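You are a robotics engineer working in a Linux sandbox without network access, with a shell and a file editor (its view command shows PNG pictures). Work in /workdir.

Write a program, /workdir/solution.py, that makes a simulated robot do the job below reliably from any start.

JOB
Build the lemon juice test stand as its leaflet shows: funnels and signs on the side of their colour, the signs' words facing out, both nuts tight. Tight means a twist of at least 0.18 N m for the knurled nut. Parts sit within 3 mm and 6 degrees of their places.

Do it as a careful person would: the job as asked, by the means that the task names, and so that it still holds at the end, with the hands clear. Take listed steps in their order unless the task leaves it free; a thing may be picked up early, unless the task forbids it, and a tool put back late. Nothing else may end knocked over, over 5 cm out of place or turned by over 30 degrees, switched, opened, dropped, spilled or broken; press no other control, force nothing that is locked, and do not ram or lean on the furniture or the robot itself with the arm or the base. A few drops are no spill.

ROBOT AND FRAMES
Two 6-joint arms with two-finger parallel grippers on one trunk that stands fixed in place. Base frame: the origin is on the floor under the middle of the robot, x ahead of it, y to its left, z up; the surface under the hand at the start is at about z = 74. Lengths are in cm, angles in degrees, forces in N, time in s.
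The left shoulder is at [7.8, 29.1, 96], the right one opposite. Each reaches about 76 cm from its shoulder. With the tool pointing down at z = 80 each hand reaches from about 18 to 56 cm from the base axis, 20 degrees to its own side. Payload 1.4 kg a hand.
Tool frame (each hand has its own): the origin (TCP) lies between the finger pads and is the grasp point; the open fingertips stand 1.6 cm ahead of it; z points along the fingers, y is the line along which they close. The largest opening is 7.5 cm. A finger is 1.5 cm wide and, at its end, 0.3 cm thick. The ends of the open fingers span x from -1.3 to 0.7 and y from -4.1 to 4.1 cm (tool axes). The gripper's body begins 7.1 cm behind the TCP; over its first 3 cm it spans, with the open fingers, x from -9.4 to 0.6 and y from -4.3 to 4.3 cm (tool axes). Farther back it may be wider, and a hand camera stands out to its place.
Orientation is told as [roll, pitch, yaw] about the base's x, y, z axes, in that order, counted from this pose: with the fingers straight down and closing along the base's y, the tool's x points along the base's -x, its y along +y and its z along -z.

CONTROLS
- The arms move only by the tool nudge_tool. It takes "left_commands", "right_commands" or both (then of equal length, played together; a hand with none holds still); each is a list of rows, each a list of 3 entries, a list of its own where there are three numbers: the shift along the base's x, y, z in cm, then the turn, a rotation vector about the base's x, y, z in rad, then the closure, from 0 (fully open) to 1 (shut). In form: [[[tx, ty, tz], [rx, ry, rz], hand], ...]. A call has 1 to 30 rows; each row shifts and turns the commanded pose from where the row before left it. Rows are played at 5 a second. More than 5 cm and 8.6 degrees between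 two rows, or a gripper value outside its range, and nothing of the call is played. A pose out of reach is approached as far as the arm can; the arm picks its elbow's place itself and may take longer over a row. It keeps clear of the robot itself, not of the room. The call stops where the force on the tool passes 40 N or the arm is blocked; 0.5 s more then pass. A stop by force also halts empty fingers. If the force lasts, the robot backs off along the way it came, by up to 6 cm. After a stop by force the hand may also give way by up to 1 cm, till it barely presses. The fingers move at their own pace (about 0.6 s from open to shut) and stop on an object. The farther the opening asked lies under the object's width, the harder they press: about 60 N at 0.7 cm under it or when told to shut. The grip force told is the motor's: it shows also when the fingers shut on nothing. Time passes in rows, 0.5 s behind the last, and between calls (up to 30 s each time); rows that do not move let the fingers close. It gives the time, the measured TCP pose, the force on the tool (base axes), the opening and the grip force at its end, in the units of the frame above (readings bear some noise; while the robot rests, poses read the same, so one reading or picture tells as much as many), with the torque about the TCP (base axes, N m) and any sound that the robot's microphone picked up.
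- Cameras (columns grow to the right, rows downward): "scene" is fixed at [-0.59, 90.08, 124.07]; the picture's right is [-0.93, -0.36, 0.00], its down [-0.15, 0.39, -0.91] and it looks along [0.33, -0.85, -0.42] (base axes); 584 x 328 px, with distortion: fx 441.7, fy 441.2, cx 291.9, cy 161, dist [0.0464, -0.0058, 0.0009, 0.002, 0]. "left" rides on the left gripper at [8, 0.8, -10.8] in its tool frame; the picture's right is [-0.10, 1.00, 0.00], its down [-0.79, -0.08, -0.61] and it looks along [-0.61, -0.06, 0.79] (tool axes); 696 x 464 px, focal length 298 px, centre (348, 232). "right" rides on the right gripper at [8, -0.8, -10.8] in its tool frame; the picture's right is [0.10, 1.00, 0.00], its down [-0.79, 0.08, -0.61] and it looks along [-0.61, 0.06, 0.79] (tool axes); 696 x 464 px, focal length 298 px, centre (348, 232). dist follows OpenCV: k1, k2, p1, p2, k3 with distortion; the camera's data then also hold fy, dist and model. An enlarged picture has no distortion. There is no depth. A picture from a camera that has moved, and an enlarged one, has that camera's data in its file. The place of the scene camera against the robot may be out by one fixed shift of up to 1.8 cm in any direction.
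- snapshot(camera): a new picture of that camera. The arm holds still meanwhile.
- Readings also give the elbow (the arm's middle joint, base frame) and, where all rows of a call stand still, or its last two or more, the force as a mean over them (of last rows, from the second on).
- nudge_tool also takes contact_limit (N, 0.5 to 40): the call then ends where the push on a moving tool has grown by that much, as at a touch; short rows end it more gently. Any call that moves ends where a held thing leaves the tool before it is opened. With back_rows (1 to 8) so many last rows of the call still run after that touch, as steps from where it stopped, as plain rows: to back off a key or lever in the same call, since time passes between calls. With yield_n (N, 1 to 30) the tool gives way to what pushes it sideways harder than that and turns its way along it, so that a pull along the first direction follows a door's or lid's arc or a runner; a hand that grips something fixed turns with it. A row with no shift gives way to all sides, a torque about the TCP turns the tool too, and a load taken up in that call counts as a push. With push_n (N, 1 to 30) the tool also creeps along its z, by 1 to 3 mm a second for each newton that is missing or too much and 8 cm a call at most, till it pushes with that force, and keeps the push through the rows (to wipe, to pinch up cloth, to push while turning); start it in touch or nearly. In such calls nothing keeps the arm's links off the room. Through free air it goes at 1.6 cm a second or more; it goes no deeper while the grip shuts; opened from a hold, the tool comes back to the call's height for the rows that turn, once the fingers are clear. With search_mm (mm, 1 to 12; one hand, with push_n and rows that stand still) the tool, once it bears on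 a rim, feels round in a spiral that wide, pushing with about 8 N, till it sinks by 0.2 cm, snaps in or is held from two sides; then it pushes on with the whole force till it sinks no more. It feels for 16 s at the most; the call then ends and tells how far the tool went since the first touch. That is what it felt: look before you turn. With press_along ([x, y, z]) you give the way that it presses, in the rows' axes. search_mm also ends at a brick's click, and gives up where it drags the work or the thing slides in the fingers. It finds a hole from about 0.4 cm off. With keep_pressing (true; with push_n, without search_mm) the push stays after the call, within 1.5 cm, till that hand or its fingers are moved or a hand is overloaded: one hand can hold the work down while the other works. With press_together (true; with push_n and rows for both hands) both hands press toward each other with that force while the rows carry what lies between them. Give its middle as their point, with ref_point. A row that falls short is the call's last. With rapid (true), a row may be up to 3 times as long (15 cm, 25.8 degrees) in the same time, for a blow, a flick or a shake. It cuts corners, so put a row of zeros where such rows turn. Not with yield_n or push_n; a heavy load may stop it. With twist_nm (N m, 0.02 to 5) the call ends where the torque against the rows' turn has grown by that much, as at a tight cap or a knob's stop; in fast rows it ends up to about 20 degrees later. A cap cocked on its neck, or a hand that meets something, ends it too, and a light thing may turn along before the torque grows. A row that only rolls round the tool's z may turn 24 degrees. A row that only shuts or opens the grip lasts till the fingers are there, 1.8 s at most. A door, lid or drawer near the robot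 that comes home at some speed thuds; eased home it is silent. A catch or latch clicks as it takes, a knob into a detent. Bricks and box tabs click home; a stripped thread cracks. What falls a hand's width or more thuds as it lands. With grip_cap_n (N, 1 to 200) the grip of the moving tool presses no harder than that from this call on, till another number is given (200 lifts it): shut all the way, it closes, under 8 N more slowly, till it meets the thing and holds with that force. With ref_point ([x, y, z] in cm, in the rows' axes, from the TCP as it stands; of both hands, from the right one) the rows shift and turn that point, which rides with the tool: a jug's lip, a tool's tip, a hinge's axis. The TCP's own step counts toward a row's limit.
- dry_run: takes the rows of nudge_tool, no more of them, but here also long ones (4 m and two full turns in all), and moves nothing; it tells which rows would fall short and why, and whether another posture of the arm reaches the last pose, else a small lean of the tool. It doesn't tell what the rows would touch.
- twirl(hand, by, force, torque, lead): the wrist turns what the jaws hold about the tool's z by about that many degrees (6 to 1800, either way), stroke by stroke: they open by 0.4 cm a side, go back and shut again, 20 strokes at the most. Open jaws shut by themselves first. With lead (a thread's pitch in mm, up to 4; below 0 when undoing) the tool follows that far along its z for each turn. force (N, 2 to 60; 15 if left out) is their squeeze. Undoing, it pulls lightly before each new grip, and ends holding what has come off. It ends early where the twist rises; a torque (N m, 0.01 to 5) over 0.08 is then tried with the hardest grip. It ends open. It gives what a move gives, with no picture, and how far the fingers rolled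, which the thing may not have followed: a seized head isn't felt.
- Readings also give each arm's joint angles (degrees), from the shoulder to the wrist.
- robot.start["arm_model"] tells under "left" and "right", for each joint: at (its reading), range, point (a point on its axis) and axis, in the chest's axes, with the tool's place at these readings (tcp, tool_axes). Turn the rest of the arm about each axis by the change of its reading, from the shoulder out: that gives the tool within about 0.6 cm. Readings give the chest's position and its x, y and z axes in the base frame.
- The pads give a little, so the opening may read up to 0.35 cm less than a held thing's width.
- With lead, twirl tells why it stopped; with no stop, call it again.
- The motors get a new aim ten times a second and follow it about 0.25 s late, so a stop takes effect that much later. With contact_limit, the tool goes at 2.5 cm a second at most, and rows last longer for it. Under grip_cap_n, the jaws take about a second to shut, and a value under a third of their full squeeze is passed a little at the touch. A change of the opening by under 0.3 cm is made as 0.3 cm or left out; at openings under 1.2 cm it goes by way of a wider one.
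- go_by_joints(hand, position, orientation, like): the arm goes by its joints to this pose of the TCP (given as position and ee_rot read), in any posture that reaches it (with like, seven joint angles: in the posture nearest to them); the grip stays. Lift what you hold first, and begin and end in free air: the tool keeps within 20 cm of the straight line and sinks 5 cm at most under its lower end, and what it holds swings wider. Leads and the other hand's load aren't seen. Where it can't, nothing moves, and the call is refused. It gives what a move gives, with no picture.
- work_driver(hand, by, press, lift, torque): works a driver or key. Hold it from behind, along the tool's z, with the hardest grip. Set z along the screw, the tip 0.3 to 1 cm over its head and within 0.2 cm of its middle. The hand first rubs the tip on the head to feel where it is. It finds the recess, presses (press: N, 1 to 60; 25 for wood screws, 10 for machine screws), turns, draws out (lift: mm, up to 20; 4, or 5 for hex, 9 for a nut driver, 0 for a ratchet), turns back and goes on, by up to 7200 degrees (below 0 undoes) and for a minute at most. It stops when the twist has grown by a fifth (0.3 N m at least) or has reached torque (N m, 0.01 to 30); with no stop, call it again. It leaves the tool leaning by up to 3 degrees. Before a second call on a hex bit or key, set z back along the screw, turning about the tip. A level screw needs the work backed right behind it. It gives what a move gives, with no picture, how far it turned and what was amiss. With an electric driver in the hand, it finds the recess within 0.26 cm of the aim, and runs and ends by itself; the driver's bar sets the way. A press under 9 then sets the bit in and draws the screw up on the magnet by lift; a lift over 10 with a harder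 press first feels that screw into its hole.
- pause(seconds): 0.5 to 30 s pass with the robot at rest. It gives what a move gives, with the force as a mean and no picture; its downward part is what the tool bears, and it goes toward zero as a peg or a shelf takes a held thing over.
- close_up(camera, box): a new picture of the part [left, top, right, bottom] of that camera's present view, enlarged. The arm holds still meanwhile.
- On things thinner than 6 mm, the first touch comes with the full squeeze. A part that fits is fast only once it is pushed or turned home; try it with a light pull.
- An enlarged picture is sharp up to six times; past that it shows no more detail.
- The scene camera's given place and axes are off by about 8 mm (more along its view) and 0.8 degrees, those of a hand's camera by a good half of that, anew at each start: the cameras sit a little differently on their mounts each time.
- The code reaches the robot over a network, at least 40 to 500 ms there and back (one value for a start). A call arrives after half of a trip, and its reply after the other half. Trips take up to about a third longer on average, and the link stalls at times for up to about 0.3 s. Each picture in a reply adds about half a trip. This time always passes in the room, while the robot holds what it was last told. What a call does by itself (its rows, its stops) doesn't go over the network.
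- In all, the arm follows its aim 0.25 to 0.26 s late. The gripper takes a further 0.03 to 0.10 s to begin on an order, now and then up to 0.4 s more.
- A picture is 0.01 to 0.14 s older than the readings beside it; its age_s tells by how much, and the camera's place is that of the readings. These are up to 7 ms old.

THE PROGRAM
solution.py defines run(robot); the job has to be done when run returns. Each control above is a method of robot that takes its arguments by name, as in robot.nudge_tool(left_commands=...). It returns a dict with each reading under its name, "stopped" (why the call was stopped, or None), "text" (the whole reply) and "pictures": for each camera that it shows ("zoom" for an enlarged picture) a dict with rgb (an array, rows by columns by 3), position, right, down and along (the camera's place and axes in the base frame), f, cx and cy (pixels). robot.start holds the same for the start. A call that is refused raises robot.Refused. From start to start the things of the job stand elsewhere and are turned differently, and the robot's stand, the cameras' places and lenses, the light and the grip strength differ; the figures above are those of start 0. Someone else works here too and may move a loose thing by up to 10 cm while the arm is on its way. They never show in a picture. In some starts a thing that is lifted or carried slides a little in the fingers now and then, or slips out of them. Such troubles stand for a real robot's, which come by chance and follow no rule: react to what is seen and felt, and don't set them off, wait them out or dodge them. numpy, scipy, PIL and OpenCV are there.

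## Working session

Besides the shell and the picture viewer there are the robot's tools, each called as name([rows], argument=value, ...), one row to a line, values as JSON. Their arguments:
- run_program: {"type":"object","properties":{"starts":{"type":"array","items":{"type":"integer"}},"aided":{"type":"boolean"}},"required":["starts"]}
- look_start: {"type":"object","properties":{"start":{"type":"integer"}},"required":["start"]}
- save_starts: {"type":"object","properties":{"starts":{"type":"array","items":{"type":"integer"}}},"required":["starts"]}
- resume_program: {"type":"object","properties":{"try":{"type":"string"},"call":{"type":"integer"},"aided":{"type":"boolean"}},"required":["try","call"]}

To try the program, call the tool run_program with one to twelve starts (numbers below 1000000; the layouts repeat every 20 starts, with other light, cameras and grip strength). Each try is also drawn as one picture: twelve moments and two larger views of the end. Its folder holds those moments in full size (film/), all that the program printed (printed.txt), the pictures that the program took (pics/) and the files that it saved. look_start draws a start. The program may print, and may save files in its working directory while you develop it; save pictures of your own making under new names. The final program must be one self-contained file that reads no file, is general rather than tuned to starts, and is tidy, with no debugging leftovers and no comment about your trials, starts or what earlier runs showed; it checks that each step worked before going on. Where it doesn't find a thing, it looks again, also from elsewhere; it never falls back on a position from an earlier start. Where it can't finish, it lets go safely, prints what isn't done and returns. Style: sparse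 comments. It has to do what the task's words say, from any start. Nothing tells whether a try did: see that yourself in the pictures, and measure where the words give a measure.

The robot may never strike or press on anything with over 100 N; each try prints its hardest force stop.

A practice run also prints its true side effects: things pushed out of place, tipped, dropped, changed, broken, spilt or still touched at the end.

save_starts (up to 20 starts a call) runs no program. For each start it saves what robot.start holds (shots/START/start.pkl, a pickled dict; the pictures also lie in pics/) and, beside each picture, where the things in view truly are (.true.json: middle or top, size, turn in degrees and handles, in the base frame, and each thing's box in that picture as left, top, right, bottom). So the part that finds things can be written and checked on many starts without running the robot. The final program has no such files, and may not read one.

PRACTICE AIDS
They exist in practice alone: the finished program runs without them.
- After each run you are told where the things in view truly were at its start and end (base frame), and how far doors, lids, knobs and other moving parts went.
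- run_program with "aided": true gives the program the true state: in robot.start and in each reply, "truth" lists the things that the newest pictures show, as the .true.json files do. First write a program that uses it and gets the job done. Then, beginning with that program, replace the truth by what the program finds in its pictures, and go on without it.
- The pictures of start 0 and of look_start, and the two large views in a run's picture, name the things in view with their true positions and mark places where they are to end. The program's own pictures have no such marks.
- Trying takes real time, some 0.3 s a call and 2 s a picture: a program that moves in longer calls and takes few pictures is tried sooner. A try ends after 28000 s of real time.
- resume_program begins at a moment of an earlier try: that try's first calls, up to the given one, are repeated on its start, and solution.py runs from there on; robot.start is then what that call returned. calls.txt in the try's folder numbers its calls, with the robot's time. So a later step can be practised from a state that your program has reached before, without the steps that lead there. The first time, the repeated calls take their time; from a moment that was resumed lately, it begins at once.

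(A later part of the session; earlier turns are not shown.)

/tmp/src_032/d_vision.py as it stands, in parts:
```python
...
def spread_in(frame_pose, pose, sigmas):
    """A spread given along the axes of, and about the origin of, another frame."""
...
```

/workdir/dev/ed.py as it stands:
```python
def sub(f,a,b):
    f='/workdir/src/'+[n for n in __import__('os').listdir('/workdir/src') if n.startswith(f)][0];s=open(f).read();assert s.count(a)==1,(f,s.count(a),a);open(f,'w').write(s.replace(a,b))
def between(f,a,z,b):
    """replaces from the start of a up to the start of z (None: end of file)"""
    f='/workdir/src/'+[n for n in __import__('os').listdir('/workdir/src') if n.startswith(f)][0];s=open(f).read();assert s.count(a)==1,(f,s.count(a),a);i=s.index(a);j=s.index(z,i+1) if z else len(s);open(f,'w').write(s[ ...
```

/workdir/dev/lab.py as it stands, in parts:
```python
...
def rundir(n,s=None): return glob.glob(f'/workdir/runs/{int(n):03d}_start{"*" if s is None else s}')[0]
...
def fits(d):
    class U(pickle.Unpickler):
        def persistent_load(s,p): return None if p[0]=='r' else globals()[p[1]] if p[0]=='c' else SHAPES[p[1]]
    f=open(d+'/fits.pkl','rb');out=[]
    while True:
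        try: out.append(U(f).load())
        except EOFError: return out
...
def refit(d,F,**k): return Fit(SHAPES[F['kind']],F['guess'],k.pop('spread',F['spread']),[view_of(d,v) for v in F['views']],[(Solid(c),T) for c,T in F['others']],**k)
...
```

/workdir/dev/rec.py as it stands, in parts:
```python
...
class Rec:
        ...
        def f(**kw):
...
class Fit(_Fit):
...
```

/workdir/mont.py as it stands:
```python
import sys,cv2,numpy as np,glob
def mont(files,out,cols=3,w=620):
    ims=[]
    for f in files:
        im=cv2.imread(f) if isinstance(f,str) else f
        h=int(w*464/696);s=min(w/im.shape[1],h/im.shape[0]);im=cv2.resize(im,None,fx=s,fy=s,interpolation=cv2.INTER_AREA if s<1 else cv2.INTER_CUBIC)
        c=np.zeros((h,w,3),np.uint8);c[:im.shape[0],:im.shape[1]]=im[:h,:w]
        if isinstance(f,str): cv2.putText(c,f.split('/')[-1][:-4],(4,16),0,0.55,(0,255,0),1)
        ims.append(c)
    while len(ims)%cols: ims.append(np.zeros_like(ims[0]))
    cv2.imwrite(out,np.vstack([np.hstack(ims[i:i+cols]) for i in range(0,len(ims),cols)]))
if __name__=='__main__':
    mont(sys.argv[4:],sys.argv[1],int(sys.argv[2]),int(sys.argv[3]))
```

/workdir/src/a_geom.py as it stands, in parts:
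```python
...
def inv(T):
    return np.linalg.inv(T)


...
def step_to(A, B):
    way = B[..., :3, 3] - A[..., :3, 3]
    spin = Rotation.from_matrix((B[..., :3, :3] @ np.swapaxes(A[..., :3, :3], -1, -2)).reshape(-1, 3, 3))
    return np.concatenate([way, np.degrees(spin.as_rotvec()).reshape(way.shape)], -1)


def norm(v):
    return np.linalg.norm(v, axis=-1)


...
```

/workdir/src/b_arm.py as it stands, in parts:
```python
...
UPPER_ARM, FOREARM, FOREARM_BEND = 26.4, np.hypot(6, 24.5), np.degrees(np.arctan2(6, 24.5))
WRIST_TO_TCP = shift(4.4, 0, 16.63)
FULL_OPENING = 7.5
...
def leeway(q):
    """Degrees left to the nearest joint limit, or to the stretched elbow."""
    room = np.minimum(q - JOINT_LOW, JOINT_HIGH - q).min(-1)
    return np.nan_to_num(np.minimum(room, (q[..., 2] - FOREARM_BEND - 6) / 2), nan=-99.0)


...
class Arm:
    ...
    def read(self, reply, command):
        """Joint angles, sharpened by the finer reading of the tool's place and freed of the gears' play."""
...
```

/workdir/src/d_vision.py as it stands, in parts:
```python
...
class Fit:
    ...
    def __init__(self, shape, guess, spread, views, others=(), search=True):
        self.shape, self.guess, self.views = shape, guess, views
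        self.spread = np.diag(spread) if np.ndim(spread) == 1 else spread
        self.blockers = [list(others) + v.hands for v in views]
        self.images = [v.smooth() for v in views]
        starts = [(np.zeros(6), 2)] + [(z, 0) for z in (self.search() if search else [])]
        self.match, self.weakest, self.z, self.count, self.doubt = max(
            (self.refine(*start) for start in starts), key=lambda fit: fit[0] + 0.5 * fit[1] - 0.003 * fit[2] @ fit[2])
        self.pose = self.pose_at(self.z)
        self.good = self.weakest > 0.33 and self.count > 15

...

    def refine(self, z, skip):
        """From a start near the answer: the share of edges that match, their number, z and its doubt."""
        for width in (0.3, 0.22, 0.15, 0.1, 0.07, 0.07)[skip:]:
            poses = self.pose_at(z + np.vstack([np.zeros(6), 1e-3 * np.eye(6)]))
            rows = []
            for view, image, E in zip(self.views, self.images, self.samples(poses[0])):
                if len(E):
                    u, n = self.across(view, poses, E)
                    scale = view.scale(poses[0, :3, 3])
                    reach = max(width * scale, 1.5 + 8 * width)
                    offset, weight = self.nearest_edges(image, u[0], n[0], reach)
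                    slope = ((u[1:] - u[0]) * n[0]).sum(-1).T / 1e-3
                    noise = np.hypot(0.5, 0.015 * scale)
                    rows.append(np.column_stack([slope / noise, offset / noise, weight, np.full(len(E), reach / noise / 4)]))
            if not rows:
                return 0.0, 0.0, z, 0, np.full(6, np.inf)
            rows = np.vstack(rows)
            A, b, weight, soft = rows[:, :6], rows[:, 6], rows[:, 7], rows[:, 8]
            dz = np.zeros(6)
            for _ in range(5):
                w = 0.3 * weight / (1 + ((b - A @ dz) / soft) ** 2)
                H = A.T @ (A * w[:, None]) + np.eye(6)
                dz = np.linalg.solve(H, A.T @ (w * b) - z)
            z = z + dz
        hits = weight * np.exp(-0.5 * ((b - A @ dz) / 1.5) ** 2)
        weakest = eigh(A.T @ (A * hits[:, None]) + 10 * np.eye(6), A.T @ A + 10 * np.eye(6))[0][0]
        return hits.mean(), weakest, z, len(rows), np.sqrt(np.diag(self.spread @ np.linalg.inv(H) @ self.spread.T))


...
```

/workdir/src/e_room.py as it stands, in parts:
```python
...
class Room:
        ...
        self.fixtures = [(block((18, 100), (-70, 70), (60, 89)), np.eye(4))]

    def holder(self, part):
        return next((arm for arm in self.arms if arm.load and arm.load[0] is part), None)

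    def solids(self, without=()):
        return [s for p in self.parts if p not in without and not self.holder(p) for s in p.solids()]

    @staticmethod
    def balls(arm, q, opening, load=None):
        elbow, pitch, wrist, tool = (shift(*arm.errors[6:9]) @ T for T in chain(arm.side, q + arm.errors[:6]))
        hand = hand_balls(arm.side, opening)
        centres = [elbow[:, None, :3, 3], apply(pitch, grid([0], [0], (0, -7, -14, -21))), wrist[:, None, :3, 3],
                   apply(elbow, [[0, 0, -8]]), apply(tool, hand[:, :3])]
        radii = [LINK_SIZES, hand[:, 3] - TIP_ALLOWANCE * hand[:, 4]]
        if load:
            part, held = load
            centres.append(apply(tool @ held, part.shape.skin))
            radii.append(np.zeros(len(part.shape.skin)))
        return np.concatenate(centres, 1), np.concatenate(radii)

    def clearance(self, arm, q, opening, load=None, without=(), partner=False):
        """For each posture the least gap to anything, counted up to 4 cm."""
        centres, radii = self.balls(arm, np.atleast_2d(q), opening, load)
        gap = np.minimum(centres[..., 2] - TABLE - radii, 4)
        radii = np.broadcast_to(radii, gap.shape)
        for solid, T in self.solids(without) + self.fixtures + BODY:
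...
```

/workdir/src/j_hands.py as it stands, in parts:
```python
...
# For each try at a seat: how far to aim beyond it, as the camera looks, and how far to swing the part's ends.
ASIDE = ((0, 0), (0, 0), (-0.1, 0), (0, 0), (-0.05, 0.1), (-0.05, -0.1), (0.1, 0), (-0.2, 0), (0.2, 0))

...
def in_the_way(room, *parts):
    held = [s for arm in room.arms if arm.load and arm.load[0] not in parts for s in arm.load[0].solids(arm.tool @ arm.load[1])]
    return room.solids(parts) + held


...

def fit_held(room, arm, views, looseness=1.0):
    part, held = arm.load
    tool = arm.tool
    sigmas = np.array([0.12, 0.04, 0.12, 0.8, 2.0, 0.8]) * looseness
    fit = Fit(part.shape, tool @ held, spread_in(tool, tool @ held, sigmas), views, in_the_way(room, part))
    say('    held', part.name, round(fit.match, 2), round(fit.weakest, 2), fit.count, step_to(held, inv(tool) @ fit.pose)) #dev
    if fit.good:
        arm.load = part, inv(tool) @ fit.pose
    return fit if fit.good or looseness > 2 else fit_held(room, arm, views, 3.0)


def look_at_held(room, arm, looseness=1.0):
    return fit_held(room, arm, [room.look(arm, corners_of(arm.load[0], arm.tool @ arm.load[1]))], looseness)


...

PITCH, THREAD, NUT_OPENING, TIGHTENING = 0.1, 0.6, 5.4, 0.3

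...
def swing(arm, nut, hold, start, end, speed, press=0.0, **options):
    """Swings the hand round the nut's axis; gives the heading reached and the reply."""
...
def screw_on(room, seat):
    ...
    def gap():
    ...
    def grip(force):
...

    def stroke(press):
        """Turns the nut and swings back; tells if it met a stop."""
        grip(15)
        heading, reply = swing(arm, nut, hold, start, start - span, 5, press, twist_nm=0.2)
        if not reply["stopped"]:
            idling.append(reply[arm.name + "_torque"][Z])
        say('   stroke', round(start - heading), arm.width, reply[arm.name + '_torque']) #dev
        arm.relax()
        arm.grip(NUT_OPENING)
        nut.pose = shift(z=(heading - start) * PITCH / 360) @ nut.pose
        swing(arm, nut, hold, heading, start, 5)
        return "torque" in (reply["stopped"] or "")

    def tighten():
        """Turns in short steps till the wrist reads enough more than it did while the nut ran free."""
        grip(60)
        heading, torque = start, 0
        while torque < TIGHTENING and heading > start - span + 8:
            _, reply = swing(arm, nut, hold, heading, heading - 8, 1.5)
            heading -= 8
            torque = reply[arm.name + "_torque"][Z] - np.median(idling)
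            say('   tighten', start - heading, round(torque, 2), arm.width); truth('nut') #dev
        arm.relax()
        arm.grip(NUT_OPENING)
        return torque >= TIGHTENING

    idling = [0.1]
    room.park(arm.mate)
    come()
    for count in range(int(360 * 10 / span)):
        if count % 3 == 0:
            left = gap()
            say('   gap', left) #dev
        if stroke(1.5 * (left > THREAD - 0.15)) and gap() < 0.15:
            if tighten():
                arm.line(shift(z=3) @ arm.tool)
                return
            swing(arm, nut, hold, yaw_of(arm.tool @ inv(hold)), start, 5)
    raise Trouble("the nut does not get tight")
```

```bash
cd /workdir && cat > /tmp/e4.py <<'E'
exec(open('/workdir/dev/ed.py').read())
sub('d_','''        self.match, self.weakest, self.z, self.count, self.doubt = max(
            (self.refine(*start) for start in starts), key=lambda fit: fit[0] + 0.5 * fit[1] - 0.003 * fit[2] @ fit[2])
''','''        self.worth, self.match, self.weakest, self.z, self.count, self.doubt = max(
            (self.refine(*start) for start in starts), key=lambda fit: fit[0] - 0.003 * fit[3] @ fit[3])
''')
sub('d_','''    def refine(self, z, skip):
        """From a start near the answer: the share of edges that match, their number, z and its doubt."""
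''','''    @staticmethod
    def doubled(E, u, n, scale):
        """Which samples lie, in the picture, on another edge of the shape."""
        apart = u[:, None] - u
        close = (np.abs((apart * n[:, None]).sum(-1)) < 1.5) & (norm(apart) < 0.45 * scale) & (np.abs(n @ n.T) > 0.95)
        return (close & (norm(E[:, None, :3] - E[:, :3]) > 1)).any(1)

    def refine(self, z, skip):
        """From a start near the answer: the fit's worth, the share of edges that match in all and in the weakest way, z,
        the number of samples, and the pose's doubt."""
''')
sub('d_','''            rows = []
            for view, image''','''            rows, seen = [], []
            for view, image''')
sub('d_','''            if not rows:
                return 0.0, 0.0, z, 0''','''                    seen.append((E, u[0], n[0], scale))
            if not rows:
                return 0.0, 0.0, 0.0, z, 0''')
sub('d_','''        return hits.mean(), weakest, z, len(rows), np.sqrt(''','''        worth = (hits * (1 - 0.6 * np.concatenate([self.doubled(*edges) for edges in seen]))).mean() + 0.5 * weakest
        return worth, hits.mean(), weakest, z, len(rows), np.sqrt(''')
between('j_','def fit_held','def look_at_held','''def fit_held(room, arm, views, looseness=1.0):
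    """Updates how the part lies in the hand, trying also whether it has slid."""
    part, held = arm.load
    tool, others = arm.tool, in_the_way(room, part)
    firm, slid = (Fit(part.shape, tool @ held, spread_in(tool, tool @ held, np.array(sigmas)), views, others)
                  for sigmas in (looseness * np.array([0.12, 0.04, 0.12, 0.8, 1.5, 0.8]), [0.5, 0.08, 0.6, 1.5, 4.5, 1.5]))
    fit = slid if slid.worth > firm.worth + 0.12 or not firm.good else firm
    say('    held', part.name, round(fit.match, 2), round(fit.weakest, 2), fit.count, step_to(held, inv(tool) @ fit.pose), 'SLID' * (fit is slid)) #dev
    if fit.good:
        arm.load = part, inv(tool) @ fit.pose
    return fit


''')
sub('b_','(q[..., 2] - FOREARM_BEND - 6) / 2','(q[..., 2] - STRETCHED) / 2')
sub('b_','WRIST_TO_TCP = shift','''# With the elbow straighter than this, the joints' friction reads as a large force.
STRETCHED = 33
WRIST_TO_TCP = shift''')
sub('j_','''((0, 0), (0, 0), (-0.1, 0), (0, 0), (-0.05, 0.1), (-0.05, -0.1), (0.1, 0), (-0.2, 0), (0.2, 0))''',
 '''((0.05, 0), (0.07, 0), (0.18, 0), (0.05, 0), (-0.07, 0), (0.05, 0.1), (0.05, -0.1), (0.28, 0), (-0.17, 0))''')
sub('j_','5.4, 0.3','5.4, 0.35')
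sub('j_','''    def stroke(press):
        """Turns the nut and swings back; tells if it met a stop."""
        grip(15)
        heading, reply = swing(arm, nut, hold, start, start - span, 5, press, twist_nm=0.2)
''','''    def stroke(left):
        """Turns the nut and swings back; tells if it met a stop."""
        force, speed = (28, 3) if left < 0.15 else (15, 5)
        grip(force)
        heading, reply = swing(arm, nut, hold, start, start - span, speed, 1.5 * (left > THREAD - 0.15), twist_nm=0.2)
''')
sub('j_','''        return "torque" in (reply["stopped"] or "")''','''        return bool(reply["stopped"])''')
sub('j_','''        while torque < TIGHTENING and heading > start - span + 8:
            _, reply = swing(arm, nut, hold, heading, heading - 8, 1.5)
            heading -= 8
''','''        while torque < TIGHTENING and heading > start - span + 6:
            _, reply = swing(arm, nut, hold, heading, heading - 6, 1.5)
            heading -= 6
''')
sub('j_','''        if stroke(1.5 * (left > THREAD - 0.15)) and gap() < 0.15:''','''        if stroke(left - count % 3 * span * PITCH / 360) and gap() < 0.15:''')
E
python3 /tmp/e4.py; grep -n "doubt\|\.refine\|\.match" src/*.py | grep -v "#dev" | cut -c1-170
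cat > /tmp/d2.py <<'E'
exec(open('/workdir/dev/lab.py').read())
say=lambda *a:None
for key in sys.argv[1:]:
  r,s,upto=key.split(':');d=rundir(r,s);t=time.time();n=0
  for F in fits(d):
    S=F['spread']
    if np.abs(S-np.diag(np.diag(S))).max()==0 or F['kind'] in('socket',) or F['views'][0]['call']>int(upto): continue
    loose=norm(S[:3,0])/.12
    if loose>2: continue
    B=S/loose/np.array([.12,.04,.12,.8,2,.8])
    a=refit(d,F,spread=B*loose*np.array([0.12, 0.04, 0.12, 0.8, 1.5, 0.8]));f=refit(d,F,spread=B*np.array([0.5, 0.08, 0.6, 1.5, 4.5, 1.5]));n+=1
    dd=step_to(a.pose,f.pose)
    if f.worth>a.worth+.07 or not a.good: print(key,F['kind'],F['views'][0]['call'],round(loose,1),np.array([a.worth,f.worth,a.match,f.match,a.weakest,f.weakest]),dd)
  print(n,time.time()-t)
E
python3 /tmp/d2.py 39:20:330 39:22:2000 39:31:2000 & python3 /tmp/d2.py 39:33:2000 38:9:2000; wait
```

```text
src/d_vision.py:64:        self.worth, self.match, self.weakest, self.z, self.count, self.doubt = max(
src/d_vision.py:65:            (self.refine(*start) for start in starts), key=lambda fit: fit[0] - 0.003 * fit[3] @ fit[3])
src/d_vision.py:145:        the number of samples, and the pose's doubt."""
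src/f_calib.py:40:        if fit.match > 0.55 and fit.count > 170:
src/f_calib.py:54:    return inv(arm.mount) @ fit.pose if fit.match > 0.5 else None
src/g_find.py:117:    return fit.pose if fit.match > 0.25 else None
src/g_find.py:131:            if fit.match > (best.match if best else 0.2):
src/g_find.py:179:        if score > 0.35 and fit.match > 0.27 and score + fit.match > 0.85:
src/g_find.py:180:            poses.append((score + fit.match, fit.pose))
src/j_hands.py:118:    for back, doubt in ((3.5, 0.5), (1.5, 0.15), (0, 0.1)):
src/j_hands.py:119:        view = room.look(taker, np.vstack([corners_of(part, shift(d, d, d) @ pose) for d in (-doubt, doubt)]))
src/j_hands.py:121:        fit = Fit(part.shape, pose, doubt * np.array([1, 1, 1, 4, 4, 4]), [view])
src/j_hands.py:150:    matches = [Fit(SHAPES["socket"], pose @ turn(Z, yaw), [0.04] * 3 + [1.5] * 3, [view], search=False).match for yaw in (0, 30, 60)]
39:20:330 glass 288 0.6 [0.4  1.1  0.35 0.76 0.11 0.7 ] [ 0.42  0.21 -1.16  1.79 -3.72 -0.  ]
39:20:330 post 317 0.6 [0.75 1.25 0.58 0.89 0.39 0.78] [ 0.46  0.12 -0.8   0.62 -2.44  0.37]
39:20:330 post 321 1.5 [0.88 1.12 0.68 0.89 0.43 0.81] [ 0.59 -0.09 -0.75 -0.66 -3.75  1.81]
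39:20:330 post 326 0.3 [0.9  1.17 0.68 0.93 0.49 0.89] [ 0.5  -0.07 -0.74 -0.57 -3.13  1.93]
45 6.9574549198150635
39:22:2000 glass 129 1.0 [0.45 0.44 0.41 0.41 0.08 0.06] [ 0.02 -0.02 -0.   -0.13 -0.07 -0.01]
88 16.754451513290405
39:31:2000 sign 74 0.7 [0.87 1.21 0.83 0.96 0.57 0.91] [-0.14 -0.19  0.07  0.29 -0.95 -1.38]
39:31:2000 post 229 1.0 [1.24 1.32 0.87 0.91 0.74 0.83] [-0.12  0.01 -0.03  0.04  0.82  0.05]
39:31:2000 post 296 1.0 [0.83 1.19 0.65 0.86 0.36 0.67] [0.04 0.   0.51 0.12 1.03 0.11]
39:31:2000 post 298 0.6 [0.88 1.24 0.69 0.9  0.43 0.76] [ 0.09 -0.01  0.44  0.05  0.89  0.14]
39:31:2000 post 302 1.5 [0.67 0.76 0.63 0.68 0.15 0.21] [ 0.31 -0.05  0.16 -0.25 -1.13  0.15]
39:31:2000 post 316 0.3 [1.   1.28 0.73 0.9  0.55 0.75] [ 0.07 -0.01  0.44  0.17  1.08 -0.03]
39:31:2000 post 324 0.3 [0.75 1.23 0.61 0.87 0.33 0.77] [ 0.17 -0.03  0.4   0.15  1.01  0.09]
39:31:2000 nut 425 1.0 [1.06 1.19 0.8  0.88 0.53 0.64] [ 0.38 -0.11 -0.19 -0.28 -1.01 -0.04]
39:31:2000 nut 431 1.5 [1.11 1.28 0.84 0.9  0.54 0.75] [ 0.22 -0.04 -0.1  -0.12 -0.56 -0.02]
39:31:2000 nut 479 0.3 [0.95 1.26 0.66 0.89 0.58 0.74] [ 0.16 -0.03 -0.06 -0.67 -2.35 -0.02]
39:31:2000 funnel 860 1.0 [0.62 0.7  0.71 0.72 0.38 0.5 ] [-0.06 -0.01 -0.   -0.08  0.02  0.62]
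39:31:2000 funnel 886 0.3 [0.35 0.51 0.27 0.65 0.17 0.3 ] [-0.09 -0.16  0.12 -2.77  0.25  0.03]
103 19.149054050445557
39:33:2000 sign 138 0.7 [1.03 1.38 0.82 0.95 0.76 0.86] [ 0.02  0.02  0.01  0.76 -0.11 -0.23]
39:33:2000 sign 149 1.5 [0.83 1.4  0.85 0.96 0.25 0.89] [ 0.    0.03  0.01 -0.03 -0.13  0.12]
39:33:2000 glass 207 0.3 [0.67 0.99 0.47 0.7  0.41 0.57] [-0.42  0.1  -0.    0.41  3.72  0.16]
39:33:2000 glass 240 0.3 [0.87 1.02 0.61 0.72 0.52 0.6 ] [-0.18  0.13  0.03  1.3   1.75  0.09]
39:33:2000 glass 249 0.3 [0.83 1.04 0.59 0.74 0.49 0.61] [-0.2   0.13  0.04  0.93  1.87  0.2 ]
39:33:2000 nut 758 1.5 [1.06 1.16 0.79 0.84 0.54 0.64] [ 0.16  0.07 -0.07  0.21 -0.05  0.01]
39:33:2000 nut 772 0.3 [1.12 1.21 0.77 0.86 0.7  0.69] [ 0.16  0.06 -0.05  0.3  -1.23  0.06]
117 28.18203639984131
38:9:2000 nut 414 0.3 [1.14 1.22 0.78 0.86 0.71 0.72] [ 0.16  0.14 -0.07  0.56 -0.92  0.04]
99 21.53330159187317
```

```bash
cd /workdir && ls && wc -l src/*.py && cat mk.py && cat dev/mock.py
```

```text
dev
kin0.py
lay.py
mk.py
mont.py
pics
plot.py
runs
shots
show.py
solution.py
src
start0
v
   144 src/a_geom.py
   308 src/b_arm.py
   204 src/c_shapes.py
   183 src/d_vision.py
   137 src/e_room.py
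   104 src/f_calib.py
   183 src/g_find.py
   239 src/h_plan.py
    77 src/i_survey.py
   366 src/j_hands.py
   142 src/k_job.py
  2087 total
"""python3 mk.py [final] [stop=NAME] [from=RUN:CALL[:START]] [extra.py]"""
import sys,glob,base64,zlib,re
src=''.join(open(f).read() for f in sorted(glob.glob('src/*.py')))
if 'final' in sys.argv:
    src=''.join(l for l in src.splitlines(True) if not l.rstrip().endswith('#dev')).rstrip()+'\n'
else:
    src+='\n'+open('dev/rec.py').read()
    for a in sys.argv[1:]:
        if a.startswith('stop='): src+=f'STOP_AT={a[5:]!r}\n'
        elif a.startswith('from='):
            r,c,*s=a[5:].split(':');f=glob.glob(f'runs/{int(r):03d}_start{s[0] if s else "*"}/ck_{int(c):04d}_*.pkl')[0];print(f)
            src+=f'STATE=({int(c)},{base64.b64encode(zlib.compress(open(f,"rb").read()))!r})\n'
        else: src+=open(a).read()
compile(src,'solution.py','exec');open('solution.py','w').write(src)
"""control-flow smoke test: ideal arms with dry friction, vision that confirms every guess"""
exec(open('/tmp/t5.py').read().split("if __name__")[0])
import traceback
VERB='-v' in sys.argv
def say(*a):
    if VERB or not str(a[0]).startswith('  ') or 'TROUBLE' in str(a[0]): print(*[str(x).replace('array(','').replace('np.float64','') for x in a],flush=True)
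truth=lambda *a:None
checkpoint=lambda *a:None
class Mock:
    Refused=KeyError
    def __init__(s,start):
        s.start=start;s.t=0;s.log=[];s.cmd={};s.q={};s.w={'left':7.5,'right':7.5};s.hint=4;s.turns=0
        for n in('left','right'):
            a=Arm(s,n);s.cmd[n]=a.pose_read();s.q[n]=a.q
    def reply(s,stopped=None):
        r=dict(stopped=stopped,text='',time_s=s.t);s.log.append(0)
        if stopped: s.cmd={n:forward(k,s.q[n]) for n,k in(('left',1),('right',-1))}
        for n,side in(('left',1),('right',-1)):
            q=s.q[n];T=forward(side,q);k=-side
            r[n+'_position']=T[:3,3];r[n+'_ee_rot']=Rotation.from_matrix((T@turn(Y,180))[:3,:3]).as_euler('xyz',degrees=True)
            r[n+'_joint angles']=[k*q[0],q[1],0,q[2],q[3],k*q[4]+90,k*q[5]];r[n+'_grip_width']=s.w[n];r[n+'_torque']=[0,0,.1+.5*(s.turns>12)];r[n+'_contact_force']=[0,0,0]
        return r
    def nudge_tool(s,left_commands=None,right_commands=None,**k):
        for n,side,rows in(('left',1,left_commands),('right',-1,right_commands)):
            for t,r,c in rows or[]:
                assert norm(np.array(t))<=5 and np.degrees(norm(np.array(r)))<=8.6 and len(rows)<=30
                s.cmd[n]=moved(s.cmd[n],np.r_[t,np.degrees(r)]);c_=inverse(side,s.cmd[n]);assert np.isfinite(c_).all()
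                f,g=loading(s.q[n]);s.q[n]=np.clip(s.q[n],c_-g-f,c_-g+f);s.w[n]=7.5*(1-c) if c<1 else (s.w[n] if getattr(s,'c'+n,0)==1 else s.hint);setattr(s,'c'+n,c)
        s.t+=.5+.2*len(left_commands or right_commands)
        if 'twist_nm' in k: s.turns+=1
        return s.reply('torque' if 'twist_nm' in k and s.turns>12 else None)
    def go_by_joints(s,**k): return s.reply()
    def pic(s,name):
        r=s.reply();r['pictures']={name:dict(rgb=np.zeros((464,696,3),np.uint8),f=298,cx=348,cy=232)};return r
    def snapshot(s,camera): return s.pic(camera)
    def close_up(s,camera,box): return s.pic('zoom')
class Fit:
    def __init__(s,shape,guess,spread,views,others=(),search=True): s.pose=guess;s.good=True;s.match=s.weakest=.9;s.match=np.random.choice([.2,.9]) if shape is SHAPES['socket'] else .9;s.count=99;s.doubt=np.zeros(6)
_c=close_on
def close_on(arm,part,grasp,*a): arm.robot.hint=grasp.width-.05;return _c(arm,part,grasp,*a)
_f=fill
def fill(room,seat):
    _f(room,seat);p=seat.part;y=yaw_of(seat.pose());p.pose=standing(*seat.pose()[:3,3],y+(round((yaw_of(p.pose)-y)/p.shape.period)*p.shape.period if p.shape.period else 0))
_s=screw_on
def screw_on(room,seat): room.robot.turns=0;room.robot.hint=2.5;return _s(room,seat)
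if __name__=='__main__':
  for i in [int(a) for a in sys.argv[1:] if a.isdigit()]:
    room=setup(i);room.robot=m=Mock(room.robot.start)
    for a in room.arms: a.robot=m;a.wood=np.zeros(3)
    K=[a[2:].split(',') for a in sys.argv if a.startswith('k=')]
    if K: room.seats=[s for s in room.seats if s.kind in K[0]]
    t=time.time()
    try: build(room)
    except Exception: print(traceback.format_exc()[-900:])
    print('layout',i,'sim',round(m.t),'calls',len(m.log),'cpu',round(time.time()-t))
```

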